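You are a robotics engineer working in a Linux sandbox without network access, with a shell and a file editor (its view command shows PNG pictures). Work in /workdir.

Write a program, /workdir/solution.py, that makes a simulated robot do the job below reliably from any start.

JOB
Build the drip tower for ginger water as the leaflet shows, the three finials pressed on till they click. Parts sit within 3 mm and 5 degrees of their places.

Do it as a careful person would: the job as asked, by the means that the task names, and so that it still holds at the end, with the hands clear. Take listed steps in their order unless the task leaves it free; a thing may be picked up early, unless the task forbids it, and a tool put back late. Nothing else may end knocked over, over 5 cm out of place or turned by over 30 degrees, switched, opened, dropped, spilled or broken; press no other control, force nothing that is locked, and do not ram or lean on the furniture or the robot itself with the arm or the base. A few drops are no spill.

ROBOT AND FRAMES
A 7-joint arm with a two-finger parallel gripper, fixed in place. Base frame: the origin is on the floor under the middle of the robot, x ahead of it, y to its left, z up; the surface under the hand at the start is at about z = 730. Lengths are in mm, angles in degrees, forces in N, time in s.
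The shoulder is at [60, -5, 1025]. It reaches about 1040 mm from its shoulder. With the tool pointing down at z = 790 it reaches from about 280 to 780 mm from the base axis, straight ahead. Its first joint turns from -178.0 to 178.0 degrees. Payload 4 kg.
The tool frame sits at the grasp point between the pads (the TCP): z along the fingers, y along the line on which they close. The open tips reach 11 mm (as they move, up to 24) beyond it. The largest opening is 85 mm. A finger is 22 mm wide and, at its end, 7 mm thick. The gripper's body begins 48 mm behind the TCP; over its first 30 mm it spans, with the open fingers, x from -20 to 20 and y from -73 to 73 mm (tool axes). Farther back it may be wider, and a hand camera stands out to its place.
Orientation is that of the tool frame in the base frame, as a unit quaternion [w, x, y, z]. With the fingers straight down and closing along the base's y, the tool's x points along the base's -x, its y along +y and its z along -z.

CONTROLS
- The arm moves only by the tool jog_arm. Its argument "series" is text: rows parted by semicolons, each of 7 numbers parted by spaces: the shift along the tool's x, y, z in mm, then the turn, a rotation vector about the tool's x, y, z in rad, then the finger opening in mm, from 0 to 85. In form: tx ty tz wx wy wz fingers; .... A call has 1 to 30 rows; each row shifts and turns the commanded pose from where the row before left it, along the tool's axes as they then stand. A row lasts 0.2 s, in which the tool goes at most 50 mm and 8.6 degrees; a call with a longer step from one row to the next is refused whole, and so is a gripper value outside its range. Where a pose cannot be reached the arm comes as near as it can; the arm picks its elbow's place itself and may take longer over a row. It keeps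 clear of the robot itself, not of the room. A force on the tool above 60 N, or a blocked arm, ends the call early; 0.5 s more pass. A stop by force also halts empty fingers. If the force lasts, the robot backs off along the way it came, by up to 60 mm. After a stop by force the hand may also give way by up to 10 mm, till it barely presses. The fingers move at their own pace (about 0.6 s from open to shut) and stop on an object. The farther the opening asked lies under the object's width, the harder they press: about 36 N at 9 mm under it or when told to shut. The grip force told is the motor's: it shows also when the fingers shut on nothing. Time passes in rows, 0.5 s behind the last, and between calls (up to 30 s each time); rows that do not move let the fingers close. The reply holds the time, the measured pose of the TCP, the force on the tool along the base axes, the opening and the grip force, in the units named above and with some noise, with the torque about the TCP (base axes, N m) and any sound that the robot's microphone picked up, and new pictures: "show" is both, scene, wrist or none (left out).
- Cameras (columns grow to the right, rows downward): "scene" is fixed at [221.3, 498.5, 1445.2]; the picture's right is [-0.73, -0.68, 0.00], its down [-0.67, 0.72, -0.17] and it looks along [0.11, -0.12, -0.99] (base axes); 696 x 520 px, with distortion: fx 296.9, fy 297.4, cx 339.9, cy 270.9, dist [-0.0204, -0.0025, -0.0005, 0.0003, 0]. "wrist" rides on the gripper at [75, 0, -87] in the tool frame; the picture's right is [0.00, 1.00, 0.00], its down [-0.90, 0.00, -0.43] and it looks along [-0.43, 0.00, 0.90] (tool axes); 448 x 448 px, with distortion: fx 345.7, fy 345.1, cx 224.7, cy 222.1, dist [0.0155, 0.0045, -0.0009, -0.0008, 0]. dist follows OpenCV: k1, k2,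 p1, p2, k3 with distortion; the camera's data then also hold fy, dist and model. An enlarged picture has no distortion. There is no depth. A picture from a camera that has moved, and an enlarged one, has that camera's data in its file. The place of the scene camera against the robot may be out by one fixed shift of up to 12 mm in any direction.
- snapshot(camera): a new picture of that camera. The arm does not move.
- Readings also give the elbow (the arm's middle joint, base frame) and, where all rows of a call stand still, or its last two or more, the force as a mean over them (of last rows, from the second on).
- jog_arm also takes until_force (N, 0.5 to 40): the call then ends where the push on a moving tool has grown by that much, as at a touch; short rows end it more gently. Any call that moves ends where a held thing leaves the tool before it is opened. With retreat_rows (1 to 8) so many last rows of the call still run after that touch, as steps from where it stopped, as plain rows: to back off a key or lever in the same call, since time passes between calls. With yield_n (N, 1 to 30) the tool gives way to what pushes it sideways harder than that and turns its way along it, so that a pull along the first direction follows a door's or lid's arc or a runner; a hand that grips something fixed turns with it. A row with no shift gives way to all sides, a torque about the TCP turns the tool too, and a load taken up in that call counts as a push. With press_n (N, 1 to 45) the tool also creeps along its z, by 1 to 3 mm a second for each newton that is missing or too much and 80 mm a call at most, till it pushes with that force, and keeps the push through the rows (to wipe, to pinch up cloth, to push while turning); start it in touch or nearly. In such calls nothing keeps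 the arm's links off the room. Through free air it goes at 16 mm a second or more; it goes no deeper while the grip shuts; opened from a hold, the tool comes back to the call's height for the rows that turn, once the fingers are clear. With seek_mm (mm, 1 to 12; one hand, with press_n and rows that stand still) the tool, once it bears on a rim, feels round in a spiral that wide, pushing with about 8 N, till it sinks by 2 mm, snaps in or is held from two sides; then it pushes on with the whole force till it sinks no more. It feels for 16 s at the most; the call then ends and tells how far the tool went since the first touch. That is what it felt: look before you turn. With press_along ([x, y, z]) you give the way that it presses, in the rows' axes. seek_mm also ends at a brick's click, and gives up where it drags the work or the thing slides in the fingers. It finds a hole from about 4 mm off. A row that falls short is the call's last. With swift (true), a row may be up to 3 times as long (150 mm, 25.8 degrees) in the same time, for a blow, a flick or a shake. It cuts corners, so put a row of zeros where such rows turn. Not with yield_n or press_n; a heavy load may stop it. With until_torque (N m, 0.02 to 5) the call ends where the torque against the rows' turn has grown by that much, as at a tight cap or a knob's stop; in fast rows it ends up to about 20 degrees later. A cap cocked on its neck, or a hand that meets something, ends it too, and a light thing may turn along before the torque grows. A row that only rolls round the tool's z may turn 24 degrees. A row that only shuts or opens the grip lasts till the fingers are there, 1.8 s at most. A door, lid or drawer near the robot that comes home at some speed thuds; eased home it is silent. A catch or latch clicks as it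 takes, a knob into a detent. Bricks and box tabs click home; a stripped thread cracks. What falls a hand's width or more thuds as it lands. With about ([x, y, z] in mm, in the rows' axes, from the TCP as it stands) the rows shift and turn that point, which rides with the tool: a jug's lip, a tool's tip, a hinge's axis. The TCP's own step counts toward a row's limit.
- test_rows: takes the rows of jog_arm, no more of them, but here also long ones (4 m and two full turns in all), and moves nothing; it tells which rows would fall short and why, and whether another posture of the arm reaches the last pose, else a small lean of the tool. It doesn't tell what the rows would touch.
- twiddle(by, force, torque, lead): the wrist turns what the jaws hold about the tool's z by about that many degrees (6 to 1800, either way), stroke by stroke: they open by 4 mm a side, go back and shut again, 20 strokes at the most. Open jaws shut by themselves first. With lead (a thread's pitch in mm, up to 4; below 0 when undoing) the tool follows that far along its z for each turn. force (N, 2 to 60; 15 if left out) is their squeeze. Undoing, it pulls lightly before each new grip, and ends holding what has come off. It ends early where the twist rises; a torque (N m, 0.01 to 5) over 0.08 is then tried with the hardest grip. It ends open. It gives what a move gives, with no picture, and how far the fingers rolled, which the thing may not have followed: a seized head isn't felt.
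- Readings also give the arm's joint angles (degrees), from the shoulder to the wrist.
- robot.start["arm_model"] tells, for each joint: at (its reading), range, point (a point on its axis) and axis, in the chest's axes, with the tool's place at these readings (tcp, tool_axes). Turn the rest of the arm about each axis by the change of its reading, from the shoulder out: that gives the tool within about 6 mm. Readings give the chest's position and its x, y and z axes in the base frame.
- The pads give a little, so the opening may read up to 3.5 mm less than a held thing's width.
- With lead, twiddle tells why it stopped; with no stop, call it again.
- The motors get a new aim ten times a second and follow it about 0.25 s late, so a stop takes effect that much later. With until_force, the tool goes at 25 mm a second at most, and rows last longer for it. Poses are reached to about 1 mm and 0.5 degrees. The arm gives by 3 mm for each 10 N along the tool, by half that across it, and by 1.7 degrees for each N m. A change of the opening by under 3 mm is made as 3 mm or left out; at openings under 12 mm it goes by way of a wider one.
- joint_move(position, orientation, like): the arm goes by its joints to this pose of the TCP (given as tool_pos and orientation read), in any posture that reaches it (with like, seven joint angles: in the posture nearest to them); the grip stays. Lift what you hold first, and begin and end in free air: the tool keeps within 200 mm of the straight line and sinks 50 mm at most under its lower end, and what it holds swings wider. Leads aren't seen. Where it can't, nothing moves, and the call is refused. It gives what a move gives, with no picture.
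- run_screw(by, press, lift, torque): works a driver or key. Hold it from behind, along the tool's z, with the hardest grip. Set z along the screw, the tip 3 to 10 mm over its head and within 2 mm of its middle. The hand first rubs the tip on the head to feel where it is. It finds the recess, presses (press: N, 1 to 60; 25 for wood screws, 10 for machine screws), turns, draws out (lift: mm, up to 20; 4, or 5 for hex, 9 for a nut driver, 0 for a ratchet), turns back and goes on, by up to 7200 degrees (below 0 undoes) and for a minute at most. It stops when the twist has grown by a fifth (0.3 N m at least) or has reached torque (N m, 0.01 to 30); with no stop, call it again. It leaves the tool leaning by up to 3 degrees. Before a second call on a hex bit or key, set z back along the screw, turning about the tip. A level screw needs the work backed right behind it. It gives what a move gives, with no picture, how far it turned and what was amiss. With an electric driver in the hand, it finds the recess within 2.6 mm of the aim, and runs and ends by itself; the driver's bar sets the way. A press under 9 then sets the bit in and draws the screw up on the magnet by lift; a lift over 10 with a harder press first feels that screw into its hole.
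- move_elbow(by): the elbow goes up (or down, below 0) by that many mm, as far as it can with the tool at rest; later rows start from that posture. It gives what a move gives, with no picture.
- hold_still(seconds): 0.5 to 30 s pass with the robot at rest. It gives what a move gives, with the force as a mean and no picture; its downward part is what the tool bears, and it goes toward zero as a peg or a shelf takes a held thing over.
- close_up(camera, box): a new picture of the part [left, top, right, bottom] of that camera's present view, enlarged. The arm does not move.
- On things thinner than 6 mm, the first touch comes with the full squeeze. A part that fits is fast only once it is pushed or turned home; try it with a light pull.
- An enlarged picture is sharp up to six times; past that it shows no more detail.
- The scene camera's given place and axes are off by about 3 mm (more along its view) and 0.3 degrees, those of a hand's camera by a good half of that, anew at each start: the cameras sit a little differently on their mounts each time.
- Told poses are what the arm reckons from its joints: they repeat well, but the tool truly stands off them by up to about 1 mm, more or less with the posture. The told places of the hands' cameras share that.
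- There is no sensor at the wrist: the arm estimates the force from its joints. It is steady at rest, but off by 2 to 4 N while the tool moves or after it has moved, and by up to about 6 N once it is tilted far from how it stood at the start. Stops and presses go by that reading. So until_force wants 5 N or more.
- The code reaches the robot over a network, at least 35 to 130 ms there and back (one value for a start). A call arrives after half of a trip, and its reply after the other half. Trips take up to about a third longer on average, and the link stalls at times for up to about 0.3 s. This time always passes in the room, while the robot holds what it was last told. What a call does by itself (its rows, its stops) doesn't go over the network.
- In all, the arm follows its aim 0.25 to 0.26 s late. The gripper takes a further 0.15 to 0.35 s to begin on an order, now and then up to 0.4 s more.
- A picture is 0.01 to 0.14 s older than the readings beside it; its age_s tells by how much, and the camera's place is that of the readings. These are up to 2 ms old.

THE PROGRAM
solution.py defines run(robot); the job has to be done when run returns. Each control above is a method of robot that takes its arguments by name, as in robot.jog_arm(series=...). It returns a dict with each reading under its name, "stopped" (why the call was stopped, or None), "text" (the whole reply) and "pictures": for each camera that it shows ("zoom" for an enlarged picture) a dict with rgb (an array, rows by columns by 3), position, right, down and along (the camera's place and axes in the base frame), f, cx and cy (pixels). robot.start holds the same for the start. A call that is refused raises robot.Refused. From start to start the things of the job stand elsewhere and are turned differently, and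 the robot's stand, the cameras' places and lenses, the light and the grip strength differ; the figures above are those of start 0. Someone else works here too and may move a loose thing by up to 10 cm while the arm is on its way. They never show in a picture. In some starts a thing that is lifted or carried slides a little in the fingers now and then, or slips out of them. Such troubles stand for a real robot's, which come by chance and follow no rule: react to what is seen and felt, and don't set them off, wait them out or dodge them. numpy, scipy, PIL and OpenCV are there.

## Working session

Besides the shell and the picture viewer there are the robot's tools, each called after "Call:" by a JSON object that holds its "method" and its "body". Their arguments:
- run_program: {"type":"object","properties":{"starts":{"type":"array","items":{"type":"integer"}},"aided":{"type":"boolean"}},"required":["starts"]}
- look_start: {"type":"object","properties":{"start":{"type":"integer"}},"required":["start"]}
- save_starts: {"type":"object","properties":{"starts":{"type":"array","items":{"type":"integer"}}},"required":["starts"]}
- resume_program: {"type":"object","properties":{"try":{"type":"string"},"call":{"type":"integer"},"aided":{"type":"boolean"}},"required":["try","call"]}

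Start 0 reads:
time: 0.0
tool_pos: [381.8, 178.5, 989.2]
orientation: [0.0, 0.0, 1.0, 0.0]
contact_force: [0.0, 0.0, 0.0]
ft_torque: [0.0, 0.0, 0.0]
width: 85.2
gripper_force: 0.1
joint angles: [-0.6, 15.2, -36.7, 103.4, 10.0, 64.7, 140.6]
elbow: [166.1, -8.1, 1432.0]
chest position: [0.0, -0.1, 1024.7]
chest axes: [[1.0, 0.0002, 0.0], [-0.0002, 1.0, 0.0], [0.0, 0.0, 1.0]]
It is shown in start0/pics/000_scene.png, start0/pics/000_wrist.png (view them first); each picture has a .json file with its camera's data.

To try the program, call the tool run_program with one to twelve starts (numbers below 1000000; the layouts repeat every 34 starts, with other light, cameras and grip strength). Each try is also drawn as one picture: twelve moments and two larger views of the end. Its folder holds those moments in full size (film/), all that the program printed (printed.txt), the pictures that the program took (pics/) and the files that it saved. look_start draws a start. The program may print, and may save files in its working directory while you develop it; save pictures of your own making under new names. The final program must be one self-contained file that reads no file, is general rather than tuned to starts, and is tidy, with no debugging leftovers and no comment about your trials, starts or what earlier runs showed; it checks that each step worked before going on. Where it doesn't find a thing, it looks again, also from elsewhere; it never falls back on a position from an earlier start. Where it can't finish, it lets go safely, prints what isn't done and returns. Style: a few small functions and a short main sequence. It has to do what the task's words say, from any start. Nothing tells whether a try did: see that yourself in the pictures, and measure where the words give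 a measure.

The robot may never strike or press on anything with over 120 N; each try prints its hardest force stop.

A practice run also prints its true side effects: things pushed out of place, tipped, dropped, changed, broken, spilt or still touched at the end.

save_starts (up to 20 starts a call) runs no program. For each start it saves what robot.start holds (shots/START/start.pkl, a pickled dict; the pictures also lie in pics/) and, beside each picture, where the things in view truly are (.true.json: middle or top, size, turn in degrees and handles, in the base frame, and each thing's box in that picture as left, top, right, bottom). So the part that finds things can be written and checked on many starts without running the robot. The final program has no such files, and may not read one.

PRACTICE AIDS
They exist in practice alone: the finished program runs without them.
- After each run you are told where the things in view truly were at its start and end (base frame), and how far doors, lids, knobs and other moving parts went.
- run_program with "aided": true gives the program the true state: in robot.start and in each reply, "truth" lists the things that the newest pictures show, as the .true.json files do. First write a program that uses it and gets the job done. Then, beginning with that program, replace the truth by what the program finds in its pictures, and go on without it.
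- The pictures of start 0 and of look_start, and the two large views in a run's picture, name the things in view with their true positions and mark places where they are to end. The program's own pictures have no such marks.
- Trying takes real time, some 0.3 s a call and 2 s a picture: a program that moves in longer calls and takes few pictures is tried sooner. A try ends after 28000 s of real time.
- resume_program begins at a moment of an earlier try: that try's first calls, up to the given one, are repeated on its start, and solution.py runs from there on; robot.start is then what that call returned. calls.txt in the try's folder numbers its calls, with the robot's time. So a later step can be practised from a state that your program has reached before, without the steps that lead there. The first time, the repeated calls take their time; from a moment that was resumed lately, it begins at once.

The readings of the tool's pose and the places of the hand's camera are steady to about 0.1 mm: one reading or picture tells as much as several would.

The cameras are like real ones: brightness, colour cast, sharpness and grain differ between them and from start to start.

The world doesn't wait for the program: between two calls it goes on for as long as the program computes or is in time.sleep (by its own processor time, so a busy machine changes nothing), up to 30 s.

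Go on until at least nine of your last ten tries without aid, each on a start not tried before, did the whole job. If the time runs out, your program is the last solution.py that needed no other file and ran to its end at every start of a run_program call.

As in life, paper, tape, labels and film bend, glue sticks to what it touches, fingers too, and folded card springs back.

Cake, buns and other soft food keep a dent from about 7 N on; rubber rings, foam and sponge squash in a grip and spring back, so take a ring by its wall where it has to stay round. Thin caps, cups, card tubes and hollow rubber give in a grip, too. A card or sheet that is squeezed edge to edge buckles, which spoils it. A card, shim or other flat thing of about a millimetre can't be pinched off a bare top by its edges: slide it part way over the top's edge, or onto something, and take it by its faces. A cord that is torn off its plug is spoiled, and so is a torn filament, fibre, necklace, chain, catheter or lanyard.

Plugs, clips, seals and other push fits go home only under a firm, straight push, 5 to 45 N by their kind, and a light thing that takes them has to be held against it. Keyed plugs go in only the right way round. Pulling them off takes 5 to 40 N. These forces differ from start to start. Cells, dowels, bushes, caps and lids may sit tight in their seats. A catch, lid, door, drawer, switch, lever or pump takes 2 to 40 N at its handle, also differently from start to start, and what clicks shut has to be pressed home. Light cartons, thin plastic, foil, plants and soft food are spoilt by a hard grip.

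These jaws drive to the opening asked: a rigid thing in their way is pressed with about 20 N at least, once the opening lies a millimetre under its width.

```bash
cd /workdir; ls -laR . | head -50; cat start0/pics/*.json
```

```text
.:
total 16
drwxr-xr-x  4 agent agent 4096 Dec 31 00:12 .
drwxr-xr-x 22 root  root  4096 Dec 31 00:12 ..
drwxr-xr-x  2 agent agent 4096 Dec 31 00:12 pics
drwxr-xr-x  3 agent agent 4096 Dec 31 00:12 start0

./pics:
total 8
drwxr-xr-x 2 agent agent 4096 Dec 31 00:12 .
drwxr-xr-x 4 agent agent 4096 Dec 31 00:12 ..

./start0:
total 12
drwxr-xr-x 3 agent agent 4096 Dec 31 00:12 .
drwxr-xr-x 4 agent agent 4096 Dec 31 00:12 ..
drwxr-xr-x 2 agent agent 4096 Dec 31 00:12 pics

./start0/pics:
total 816
drwxr-xr-x 2 agent agent   4096 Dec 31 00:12 .
drwxr-xr-x 3 agent agent   4096 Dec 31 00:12 ..
-rw-r--r-- 1 agent agent    276 Jan  1  1970 000_scene.json
-rw-r--r-- 1 agent agent 556688 Jan  1  1970 000_scene.png
-rw-r--r-- 1 agent agent    271 Jan  1  1970 000_wrist.json
-rw-r--r-- 1 agent agent 260137 Jan  1  1970 000_wrist.png
{"position": [221.3, 498.5, 1445.2], "right": [-0.7307, -0.6827, 0.0], "down": [-0.6734, 0.7206, -0.1653], "along": [0.1128, -0.1208, -0.9862], "f": 296.9, "cx": 339.9, "cy": 270.9, "fy": 297.4, "dist": [-0.0204, -0.0025, -0.0005, 0.0003, 0], "model": "radial", "age_s": 0.12}{"position": [307.9, 178.0, 1075.9], "right": [-0.001, 1.0, 0.0002], "down": [0.9023, 0.0009, 0.4311], "along": [0.4311, 0.0006, -0.9023], "f": 345.7, "cx": 224.7, "cy": 222.1, "fy": 345.1, "dist": [0.0155, 0.0045, -0.0009, -0.0008, 0], "model": "radial", "age_s": 0.126}
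```

View /workdir/start0/pics/000_scene.png

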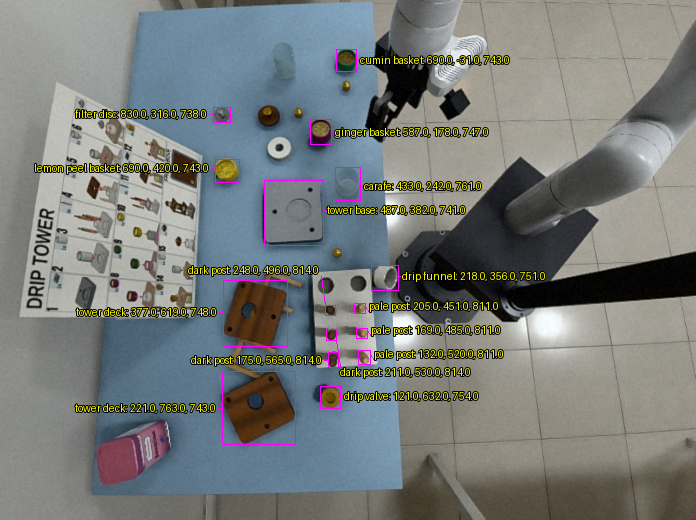

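View /workdir/start0/pics/000_wrist.png

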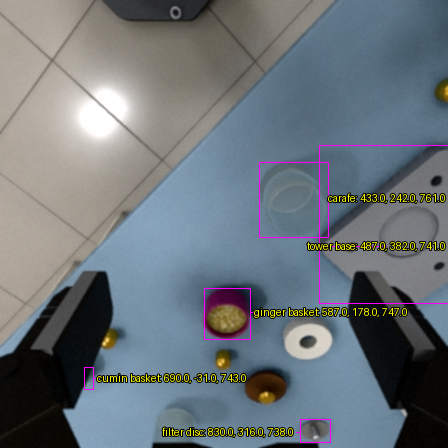

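Call:
{"method": "save_starts", "body": {"starts": [0,1,2,3,4,5,6,7,8,9,10,11,12,13,14,15,16]}}

```text
shots/0: start.pkl, pics/000_scene.true.json, pics/000_wrist.true.json
shots/1: start.pkl, pics/000_scene.true.json, pics/000_wrist.true.json
shots/2: start.pkl, pics/000_scene.true.json, pics/000_wrist.true.json
shots/3: start.pkl, pics/000_scene.true.json, pics/000_wrist.true.json
shots/4: start.pkl, pics/000_scene.true.json, pics/000_wrist.true.json
shots/5: start.pkl, pics/000_scene.true.json, pics/000_wrist.true.json
shots/6: start.pkl, pics/000_scene.true.json, pics/000_wrist.true.json
shots/7: start.pkl, pics/000_scene.true.json, pics/000_wrist.true.json
shots/8: start.pkl, pics/000_scene.true.json, pics/000_wrist.true.json
shots/9: start.pkl, pics/000_scene.true.json, pics/000_wrist.true.json
shots/10: start.pkl, pics/000_scene.true.json, pics/000_wrist.true.json
shots/11: start.pkl, pics/000_scene.true.json, pics/000_wrist.true.json
shots/12: start.pkl, pics/000_scene.true.json, pics/000_wrist.true.json
shots/13: start.pkl, pics/000_scene.true.json, pics/000_wrist.true.json
shots/14: start.pkl, pics/000_scene.true.json, pics/000_wrist.true.json
shots/15: start.pkl, pics/000_scene.true.json, pics/000_wrist.true.json
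shots/16: start.pkl, pics/000_scene.true.json, pics/000_wrist.true.json
```

```bash
cd /workdir; nproc; free -g; python3 -c "import cv2,scipy,numpy,sys;print(cv2.__version__,scipy.__version__,numpy.__version__,sys.version)"; pip list 2>/dev/null; which gcc g++ cc
```

```text
2
               total        used        free      shared  buff/cache   available
Mem:               3           0           3           0           0           3
Swap:              0           0           0
4.12.0 1.16.1 2.3.5 3.13.15 (main, Aug  5 2026, 12:25:43) [GCC 15.3.0]which: no gcc in (/usr/local/sbin:/usr/local/bin:/usr/sbin:/usr/bin:/sbin:/bin)
which: no g++ in (/usr/local/sbin:/usr/local/bin:/usr/sbin:/usr/bin:/sbin:/bin)
which: no cc in (/usr/local/sbin:/usr/local/bin:/usr/sbin:/usr/bin:/sbin:/bin)
```

Call:
{"method": "save_starts", "body": {"starts": [17,18,19,20,21,22,23,24,25,26,27,28,29,30,31,32,33]}}

```text
shots/17: start.pkl, pics/000_scene.true.json, pics/000_wrist.true.json
shots/18: start.pkl, pics/000_scene.true.json, pics/000_wrist.true.json
shots/19: start.pkl, pics/000_scene.true.json, pics/000_wrist.true.json
shots/20: start.pkl, pics/000_scene.true.json, pics/000_wrist.true.json
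shots/21: start.pkl, pics/000_scene.true.json, pics/000_wrist.true.json
shots/22: start.pkl, pics/000_scene.true.json, pics/000_wrist.true.json
shots/23: start.pkl, pics/000_scene.true.json, pics/000_wrist.true.json
shots/24: start.pkl, pics/000_scene.true.json, pics/000_wrist.true.json
shots/25: start.pkl, pics/000_scene.true.json, pics/000_wrist.true.json
shots/26: start.pkl, pics/000_scene.true.json, pics/000_wrist.true.json
shots/27: start.pkl, pics/000_scene.true.json, pics/000_wrist.true.json
shots/28: start.pkl, pics/000_scene.true.json, pics/000_wrist.true.json
shots/29: start.pkl, pics/000_scene.true.json, pics/000_wrist.true.json
shots/30: start.pkl, pics/000_scene.true.json, pics/000_wrist.true.json
shots/31: start.pkl, pics/000_scene.true.json, pics/000_wrist.true.json
shots/32: start.pkl, pics/000_scene.true.json, pics/000_wrist.true.json
shots/33: start.pkl, pics/000_scene.true.json, pics/000_wrist.true.json
```

```bash
cd /workdir; cat shots/0/pics/000_scene.true.json; echo; python3 -c "
import pickle
d=pickle.load(open('shots/0/start.pkl','rb'))
for k,v in d.items():
    if k=='pictures':
        for c,p in v.items(): print(c,{a:(b if a!='rgb' else b.shape) for a,b in p.items()})
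    else: print(k,v)
"
```

```text
{"time_s": 0.0, "things": [{"name": "tower base", "centre": [487.0, 382.0, 741.0], "size": [156.0, 140.0, 22.0], "yaw": -44.0, "tilt": 0, "foot_top_z": [730.0, 752.0], "box": [264, 180, 323, 245]}, {"name": "pale post", "centre": [132.0, 520.0, 811.0], "size": [18.0, 18.0, 123.0], "yaw": -43.0, "tilt": 0, "foot_top_z": [750.0, 873.0], "box": [358, 350, 370, 364]}, {"name": "dark post", "centre": [175.0, 565.0, 814.0], "size": [18.0, 18.0, 144.0], "yaw": -43.0, "tilt": 0, "foot_top_z": [742.0, 886.0], "box": [328, 352, 338, 367]}, {"name": "pale post", "centre": [169.0, 485.0, 811.0], "size": [18.0, 18.0, 123.0], "yaw": -43.0, "tilt": 0, "foot_top_z": [750.0, 873.0], "box": [356, 328, 367, 338]}, {"name": "dark post", "centre": [211.0, 530.0, 814.0], "size": [18.0, 18.0, 144.0], "yaw": -43.0, "tilt": 0, "foot_top_z": [742.0, 886.0], "box": [326, 329, 336, 340]}, {"name": "pale post", "centre": [205.0, 451.0, 811.0], "size": [18.0, 18.0, 123.0], "yaw": -43.0, "tilt": 0, "foot_top_z": [750.0, 873.0], "box": [354, 303, 365, 313]}, {"name": "dark post", "centre": [248.0, 496.0, 814.0], "size": [18.0, 18.0, 144.0], "yaw": -43.0, "tilt": 0, "foot_top_z": [742.0, 886.0], "box": [325, 305, 335, 315]}, {"name": "tower deck", "centre": [221.0, 763.0, 743.0], "size": [132.0, 118.0, 12.0], "yaw": 69.0, "tilt": 7, "foot_top_z": [730.0, 756.0], "box": [222, 371, 295, 444]}, {"name": "tower deck", "centre": [377.0, 619.0, 748.0], "size": [132.0, 118.0, 12.0], "yaw": 119.0, "tilt": 0, "foot_top_z": [742.0, 754.0], "box": [223, 280, 287, 346]}, {"name": "ginger basket", "centre": [587.0, 178.0, 747.0], "size": [53.0, 53.0, 34.0], "yaw": -171.0, "tilt": 0, "foot_top_z": [730.0, 764.0], "box": [310, 119, 331, 144]}, {"name": "cumin basket", "centre": [690.0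, -31.0, 743.0], "size": [53.0, 53.0, 26.0], "yaw": 148.0, "tilt": 0, "foot_top_z": [730.0, 756.0], "box": [336, 49, 356, 71]}, {"name": "lemon peel basket", "centre": [690.0, 420.0, 743.0], "size": [53.0, 53.0, 26.0], "yaw": 160.0, "tilt": 0, "foot_top_z": [730.0, 756.0], "box": [215, 159, 239, 182]}, {"name": "carafe", "centre": [433.0, 242.0, 761.0], "size": [58.0, 58.0, 62.0], "yaw": -66.0, "tilt": 0, "foot_top_z": [730.0, 792.0], "box": [335, 167, 360, 200]}, {"name": "drip funnel", "centre": [218.0, 356.0, 751.0], "size": [53.0, 53.0, 56.0], "yaw": -127.0, "tilt": 51, "foot_top_z": [707.0, 795.0], "box": [371, 265, 398, 290]}, {"name": "filter disc", "centre": [830.0, 316.0, 738.0], "size": [44.0, 44.0, 17.0], "yaw": 18.0, "tilt": 0, "foot_top_z": [730.0, 747.0], "box": [213, 107, 230, 122]}, {"name": "drip valve", "centre": [121.0, 632.0, 754.0], "size": [41.0, 41.0, 48.0], "yaw": 156.0, "tilt": 0, "foot_top_z": [730.0, 778.0], "box": [320, 386, 340, 408]}]}
stopped None
text time: 0.0
tool_pos: [381.8, 178.5, 989.2]
orientation: [0.0, 0.0, 1.0, 0.0]
contact_force: [0.0, 0.0, 0.0]
ft_torque: [0.0, 0.0, 0.0]
width: 85.2
gripper_force: 0.1
joint angles: [-0.6, 15.2, -36.7, 103.4, 10.0, 64.7, 140.6]
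elbow: [166.1, -8.1, 1432.0]
chest position: [0.0, -0.1, 1024.7]
chest axes: [[1.0, 0.0002, 0.0], [-0.0002, 1.0, 0.0], [0.0, 0.0, 1.0]]
time 0.0
tool_pos [381.8, 178.5, 989.2]
orientation [0.0, 0.0, 1.0, 0.0]
contact_force [0.0, 0.0, 0.0]
ft_torque [0.0, 0.0, 0.0]
width 85.2
gripper_force 0.1
joint angles [-0.6, 15.2, -36.7, 103.4, 10.0, 64.7, 140.6]
elbow [166.1, -8.1, 1432.0]
chest position [0.0, -0.1, 1024.7]
chest axes [[1.0, 0.0002, 0.0], [-0.0002, 1.0, 0.0], [0.0, 0.0, 1.0]]
scene {'position': array([ 221.3,  498.5, 1445.2]), 'right': array([-0.7307, -0.6827,  0.    ]), 'down': array([-0.6734,  0.7206, -0.1653]), 'along': array([ 0.1128, -0.1208, -0.9862]), 'f': 296.9, 'cx': 339.9, 'cy': 270.9, 'fy': 297.4, 'dist': array([-0.0204, -0.0025, -0.0005,  0.0003,  0.    ]), 'model': 'radial', 'age_s': 0.12, 'rgb': (520, 696, 3)}
wrist {'position': array([ 307.9,  178. , 1075.9]), 'right': array([-1.e-03,  1.e+00,  2.e-04]), 'down': array([9.023e-01, 9.000e-04, 4.311e-01]), 'along': array([ 4.311e-01,  6.000e-04, -9.023e-01]), 'f': 345.7, 'cx': 224.7, 'cy': 222.1, 'fy': 345.1, 'dist': array([ 0.0155,  0.0045, -0.0009, -0.0008,  0.    ]), 'model': 'radial', 'age_s': 0.126, 'rgb': (448, 448, 3)}
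arm_model {'at': [-0.61, 15.15, -36.74, 103.4, 9.96, 64.67, 140.59], 'range': [[-175.0, 175.0], [-126.0, 126.0], [-175.0, 175.0], [2.0, 145.0], [-175.0, 175.0], [-117.0, 117.0], [-175.0, 175.0]], 'point': [[60.0, 0.0, -128.4], [59.9, -5.4, 0.0], [114.9, -12.3, 203.1], [166.2, -7.8, 407.1], [308.1, 117.1, 319.0], [381.9, 178.1, 273.8], [381.9, 178.3, 106.3]], 'axis': [[0.0, 0.0, 1.0], [0.0107, 0.9999, 0.0], [-0.2613, 0.0028, -0.9652], [-0.5688, 0.8075, 0.1563], [-0.6981, -0.5744, 0.4274], [-0.6354, 0.7722, 0.0], [-0.0004, -0.0003, 1.0]], 'slides': [False, False, False, False, False, False, False], 'tcp': [382.0, 178.3, -35.7], 'tool_axes': [[-1.0, -0.0006, -0.0004], [-0.0006, 1.0, 0.0003], [0.0004, 0.0003, -1.0]]}
```

```bash
cd /workdir; cat > solution.py <<'E'
import numpy as np
from PIL import Image
def run(robot):
    boxes=[[10,70,210,330],[40,80,130,170],[110,100,210,200],[30,150,120,240],[110,170,210,260],[15,230,115,325],[110,230,210,325],
    [200,30,380,170],[250,150,380,270],[300,255,410,420],[210,265,310,450]]
    for b in boxes:
        r=robot.close_up(camera='scene',box=b)
        p=r['pictures']['zoom']
        print(b,p['rgb'].shape,{k:v for k,v in p.items() if k!='rgb'}, r['time'])
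E
```

```text
(no output)
```

Call:
{"method": "run_program", "body": {"starts": [0], "aided": true}}

```text
start 0: the program crashed; ended at 0 s after 1 calls; force stops 0; side effects: none; picture: runs/003_start0/film.png
truly, at the start (base frame, mm): tower base middle [487.0, 382.0, 741.0], turned -44.0 degrees; pale post middle [132.0, 520.0, 811.0], turned -43.0 degrees; dark post middle [175.0, 565.0, 814.0], turned -43.0 degrees; pale post middle [169.0, 485.0, 811.0], turned -43.0 degrees; dark post middle [211.0, 530.0, 814.0], turned -43.0 degrees; pale post middle [205.0, 451.0, 811.0], turned -43.0 degrees; dark post middle [248.0, 496.0, 814.0], turned -43.0 degrees; tower deck middle [221.0, 763.0, 743.0], turned 69.0 degrees; tower deck middle [377.0, 619.0, 748.0], turned 119.0 degrees; ginger basket middle [587.0, 178.0, 747.0], turned -171.0 degrees; cumin basket middle [690.0, -31.0, 743.0], turned 148.0 degrees; lemon peel basket middle [690.0, 420.0, 743.0], turned 160.0 degrees; carafe middle [433.0, 242.0, 761.0], turned -66.0 degrees; drip funnel middle [218.0, 356.0, 751.0], turned -127.0 degrees; filter disc middle [830.0, 316.0, 738.0], turned 18.0 degrees; drip valve middle [121.0, 632.0, 754.0], turned 156.0 degrees
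truly, at the end (base frame, mm): tower base middle [487.0, 382.0, 741.0], turned -44.0 degrees; pale post middle [132.0, 520.0, 811.0], turned -43.0 degrees; dark post middle [175.0, 565.0, 814.0], turned -43.0 degrees; pale post middle [169.0, 485.0, 811.0], turned -43.0 degrees; dark post middle [211.0, 530.0, 814.0], turned -43.0 degrees; pale post middle [205.0, 451.0, 811.0], turned -43.0 degrees; dark post middle [248.0, 496.0, 814.0], turned -43.0 degrees; tower deck middle [221.0, 763.0, 743.0], turned 69.0 degrees; tower deck middle [377.0, 619.0, 748.0], turned 119.0 degrees; ginger basket middle [587.0, 178.0, 747.0], turned -171.0 degrees; cumin basket middle [690.0, -31.0, 743.0], turned 148.0 degrees; lemon peel basket middle [690.0, 420.0, 743.0], turned 160.0 degrees; carafe middle [433.0, 242.0, 761.0], turned -66.0 degrees; drip funnel middle [218.0, 356.0, 751.0], turned -127.0 degrees; filter disc middle [830.0, 316.0, 738.0], turned 18.0 degrees; drip valve middle [121.0, 632.0, 754.0], turned 156.0 degrees
Traceback (most recent call last):
  File "solution.py", line 9, in run
    print(b,p['rgb'].shape,{k:v for k,v in p.items() if k!='rgb'}, r['time'])
                                                                   ~^^^^^^^^
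KeyError: 'time'
```

```bash
cd /workdir; sed -i "s/, r\['time'\])/, r['text'])/" solution.py; ls -R runs | head -30
```

```text
runs:
003_start0

runs/003_start0:
calls.txt
film
film.png
pics
printed.txt
solution.py

runs/003_start0/film:
00_0s.png
01_0s.png
02_0s.png
03_0s.png
04_0s.png
05_0s.png
06_0s.png
07_0s.png
08_0s.png
09_0s.png
10_0s.png
11_0s.png

runs/003_start0/pics:
000_scene.json
000_scene.png
000_wrist.json
000_wrist.png
```

Call:
{"method": "run_program", "body": {"starts": [0], "aided": true}}

```text
start 0: the program ran to its end; ended at 2 s after 11 calls; force stops 0; side effects: none; picture: runs/004_start0/film.png
truly, at the start (base frame, mm): tower base middle [487.0, 382.0, 741.0], turned -44.0 degrees; pale post middle [132.0, 520.0, 811.0], turned -43.0 degrees; dark post middle [175.0, 565.0, 814.0], turned -43.0 degrees; pale post middle [169.0, 485.0, 811.0], turned -43.0 degrees; dark post middle [211.0, 530.0, 814.0], turned -43.0 degrees; pale post middle [205.0, 451.0, 811.0], turned -43.0 degrees; dark post middle [248.0, 496.0, 814.0], turned -43.0 degrees; tower deck middle [221.0, 763.0, 743.0], turned 69.0 degrees; tower deck middle [377.0, 619.0, 748.0], turned 119.0 degrees; ginger basket middle [587.0, 178.0, 747.0], turned -171.0 degrees; cumin basket middle [690.0, -31.0, 743.0], turned 148.0 degrees; lemon peel basket middle [690.0, 420.0, 743.0], turned 160.0 degrees; carafe middle [433.0, 242.0, 761.0], turned -66.0 degrees; drip funnel middle [218.0, 356.0, 751.0], turned -127.0 degrees; filter disc middle [830.0, 316.0, 738.0], turned 18.0 degrees; drip valve middle [121.0, 632.0, 754.0], turned 156.0 degrees
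truly, at the end (base frame, mm): tower base middle [487.0, 382.0, 741.0], turned -44.0 degrees; pale post middle [132.0, 520.0, 811.0], turned -43.0 degrees; dark post middle [175.0, 565.0, 814.0], turned -43.0 degrees; pale post middle [169.0, 485.0, 811.0], turned -43.0 degrees; dark post middle [211.0, 530.0, 814.0], turned -43.0 degrees; pale post middle [205.0, 451.0, 811.0], turned -43.0 degrees; dark post middle [248.0, 496.0, 814.0], turned -43.0 degrees; tower deck middle [221.0, 763.0, 743.0], turned 69.0 degrees; tower deck middle [377.0, 619.0, 748.0], turned 119.0 degrees; ginger basket middle [587.0, 178.0, 747.0], turned -171.0 degrees; cumin basket middle [690.0, -31.0, 743.0], turned 148.0 degrees; lemon peel basket middle [690.0, 420.0, 743.0], turned 160.0 degrees; carafe middle [433.0, 242.0, 761.0], turned -66.0 degrees; drip funnel middle [218.0, 356.0, 751.0], turned -127.0 degrees; filter disc middle [830.0, 316.0, 738.0], turned 18.0 degrees; drip valve middle [121.0, 632.0, 754.0], turned 156.0 degrees
7, 696, 3) {'position': array([ 221.3,  498.5, 1445.2]), 'right': array([-0.7307, -0.6827,  0.    ]), 'down': array([-0.6734,  0.7206, -0.1653]), 'along': array([ 0.1128, -0.1208, -0.9862]), 'f': 1645.7, 'cx': 1853.1, 'cy': 689.8, 'age_s': 0.13} 5.54 times; it has an f, cx and cy of its own
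[110, 170, 210, 260] (517, 696, 3) {'position': array([ 221.3,  498.5, 1445.2]), 'right': array([-0.7307, -0.6827,  0.    ]), 'down': array([-0.6734,  0.7206, -0.1653]), 'along': array([ 0.1128, -0.1208, -0.9862]), 'f': 1679.7, 'cx': 1378.3, 'cy': 578.7, 'age_s': 0.12} 5.66 times; it has an f, cx and cy of its own
[15, 230, 115, 325] (517, 696, 3) {'position': array([ 221.3,  498.5, 1445.2]), 'right': array([-0.7307, -0.6827,  0.    ]), 'down': array([-0.6734,  0.7206, -0.1653]), 'along': array([ 0.1128, -0.1208, -0.9862]), 'f': 1567.0, 'cx': 1835.4, 'cy': 221.4, 'age_s': 0.134} 5.28 times; it has an f, cx and cy of its own
[110, 230, 210, 325] (517, 696, 3) {'position': array([ 221.3,  498.5, 1445.2]), 'right': array([-0.7307, -0.6827,  0.    ]), 'down': array([-0.6734,  0.7206, -0.1653]), 'along': array([ 0.1128, -0.1208, -0.9862]), 'f': 1594.9, 'cx': 1325.5, 'cy': 221.9, 'age_s': 0.127} 5.37 times; it has an f, cx and cy of its own
[200, 30, 380, 170] (517, 696, 3) {'position': array([ 221.3,  498.5, 1445.2]), 'right': array([-0.7307, -0.6827,  0.    ]), 'down': array([-0.6734,  0.7206, -0.1653]), 'along': array([ 0.1128, -0.1208, -0.9862]), 'f': 1064.3, 'cx': 531.2, 'cy': 879.0, 'age_s': 0.108} 3.58 times; it has an f, cx and cy of its own
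[250, 150, 380, 270] (517, 696, 3) {'position': array([ 221.3,  498.5, 1445.2]), 'right': array([-0.7307, -0.6827,  0.    ]), 'down': array([-0.6734,  0.7206, -0.1653]), 'along': array([ 0.1128, -0.1208, -0.9862]), 'f': 1275.2, 'cx': 455.8, 'cy': 520.9, 'age_s': 0.124} 4.30 times; it has an f, cx and cy of its own
[300, 255, 410, 420] (517, 696, 3) {'position': array([ 221.3,  498.5, 1445.2]), 'right': array([-0.7307, -0.6827,  0.    ]), 'down': array([-0.6734,  0.7206, -0.1653]), 'along': array([ 0.1128, -0.1208, -0.9862]), 'f': 926.1, 'cx': 300.6, 'cy': 49.3, 'age_s': 0.118} 3.12 times; it has an f, cx and cy of its own
[210, 265, 310, 450] (517, 696, 3) {'position': array([ 221.3,  498.5, 1445.2]), 'right': array([-0.7307, -0.6827,  0.    ]), 'down': array([-0.6734,  0.7206, -0.1653]), 'along': array([ 0.1128, -0.1208, -0.9862]), 'f': 820.4, 'cx': 571.1, 'cy': 16.1, 'age_s': 0.111} 2.76 times; it has an f, cx and cy of its own
```

View /workdir/runs/004_start0/film.png

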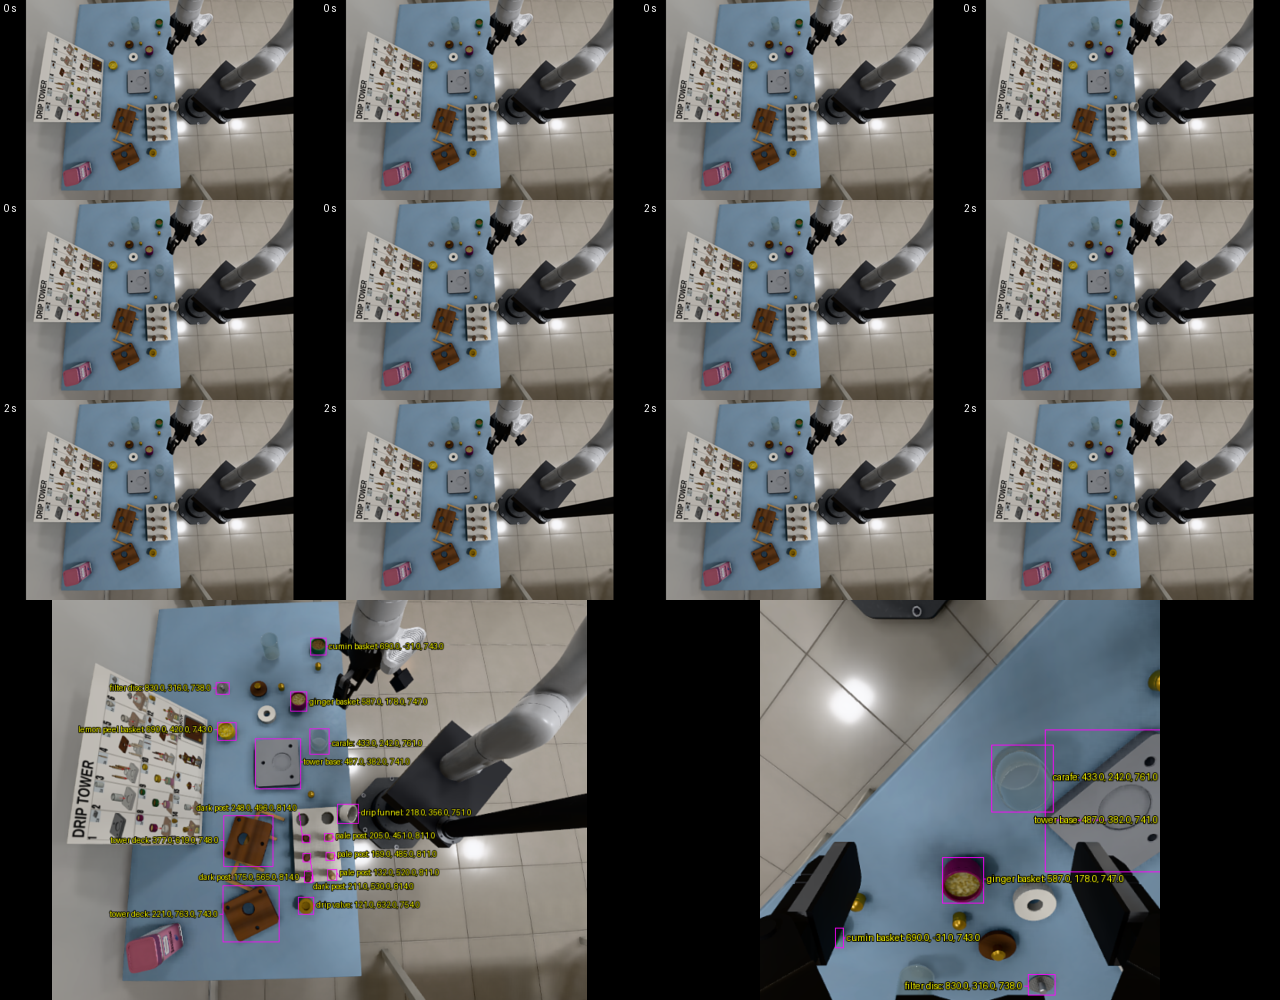

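```bash
cd /workdir; mkdir -p v; python3 -c "
from PIL import Image
p='runs/004_start0/pics/'
Image.open(p+'001_zoom.png').rotate(-90,expand=True).resize((1034,1392),Image.LANCZOS).save('v/a.png')
def mont(ids,o):
    ims=[Image.open(p+'%03d_zoom.png'%i) for i in ids]
    m=Image.new('RGB',(1392,1034))
    for k,i in enumerate(ims): m.paste(i,((k%2)*696,(k//2)*517))
    m.save(o)
mont([8,9,10,11],'v/b.png')
"
```

```text
(no output)
```

View /workdir/v/a.png

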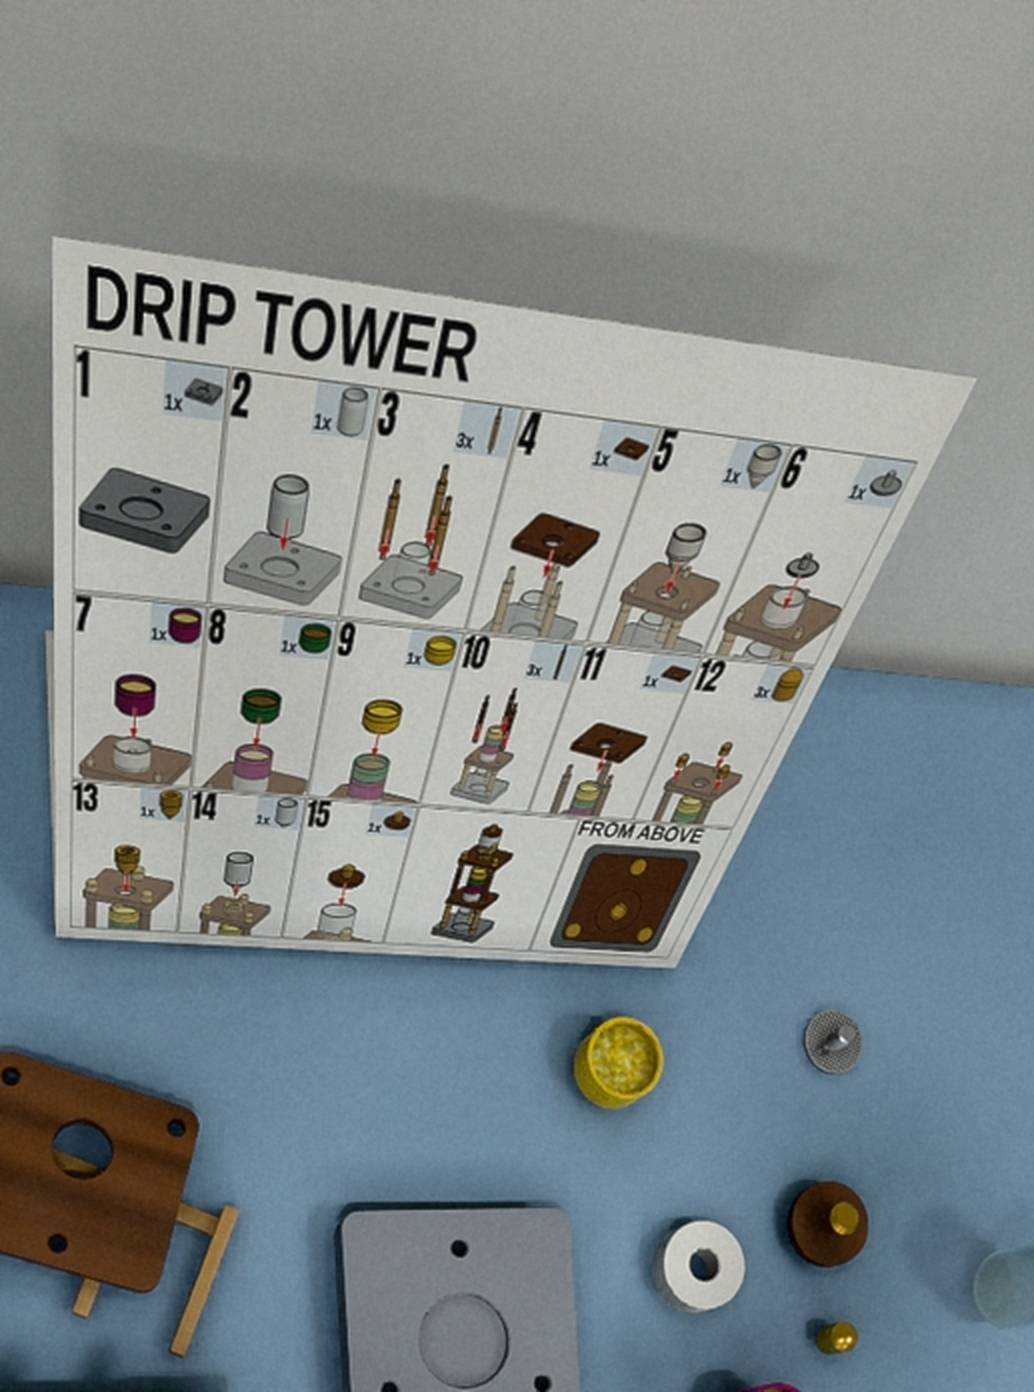

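View /workdir/v/b.png

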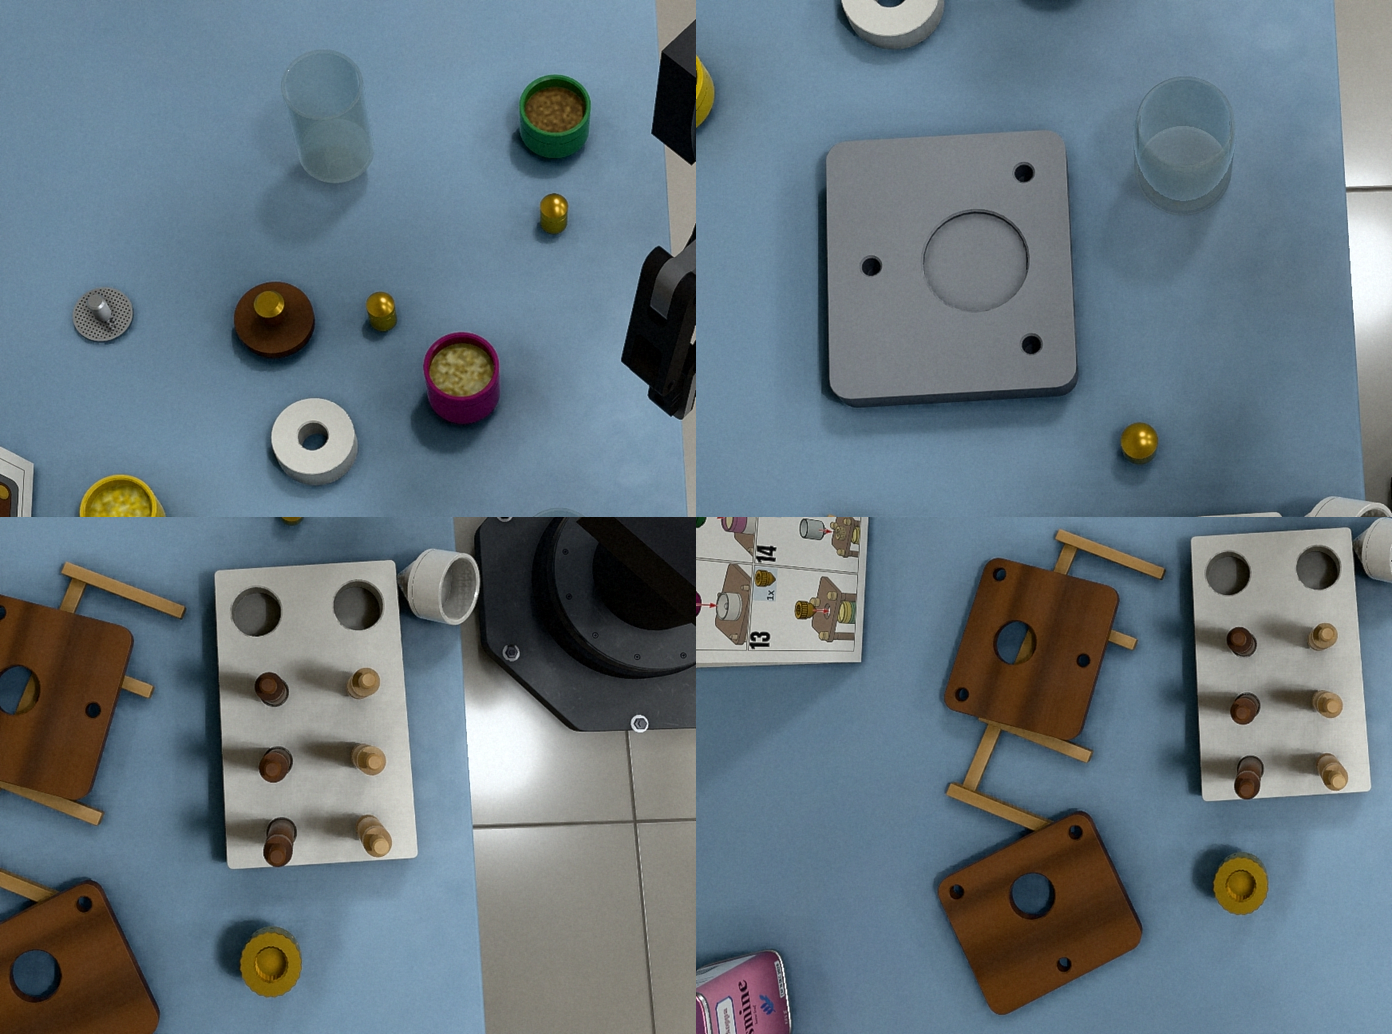

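```bash
cd /workdir; python3 -c "
from PIL import Image,ImageDraw
for g in range(6):
    m=Image.new('RGB',(696*3,520*2))
    for k in range(6):
        s=g*6+k
        if s>33: break
        i=Image.open(f'shots/{s}/pics/000_scene.png'); ImageDraw.Draw(i).text((5,5),str(s),fill='red',font_size=24)
        m.paste(i,((k%3)*696,(k//3)*520))
    m.save(f'v/s{g}.png')
"
```

```text
(no output)
```

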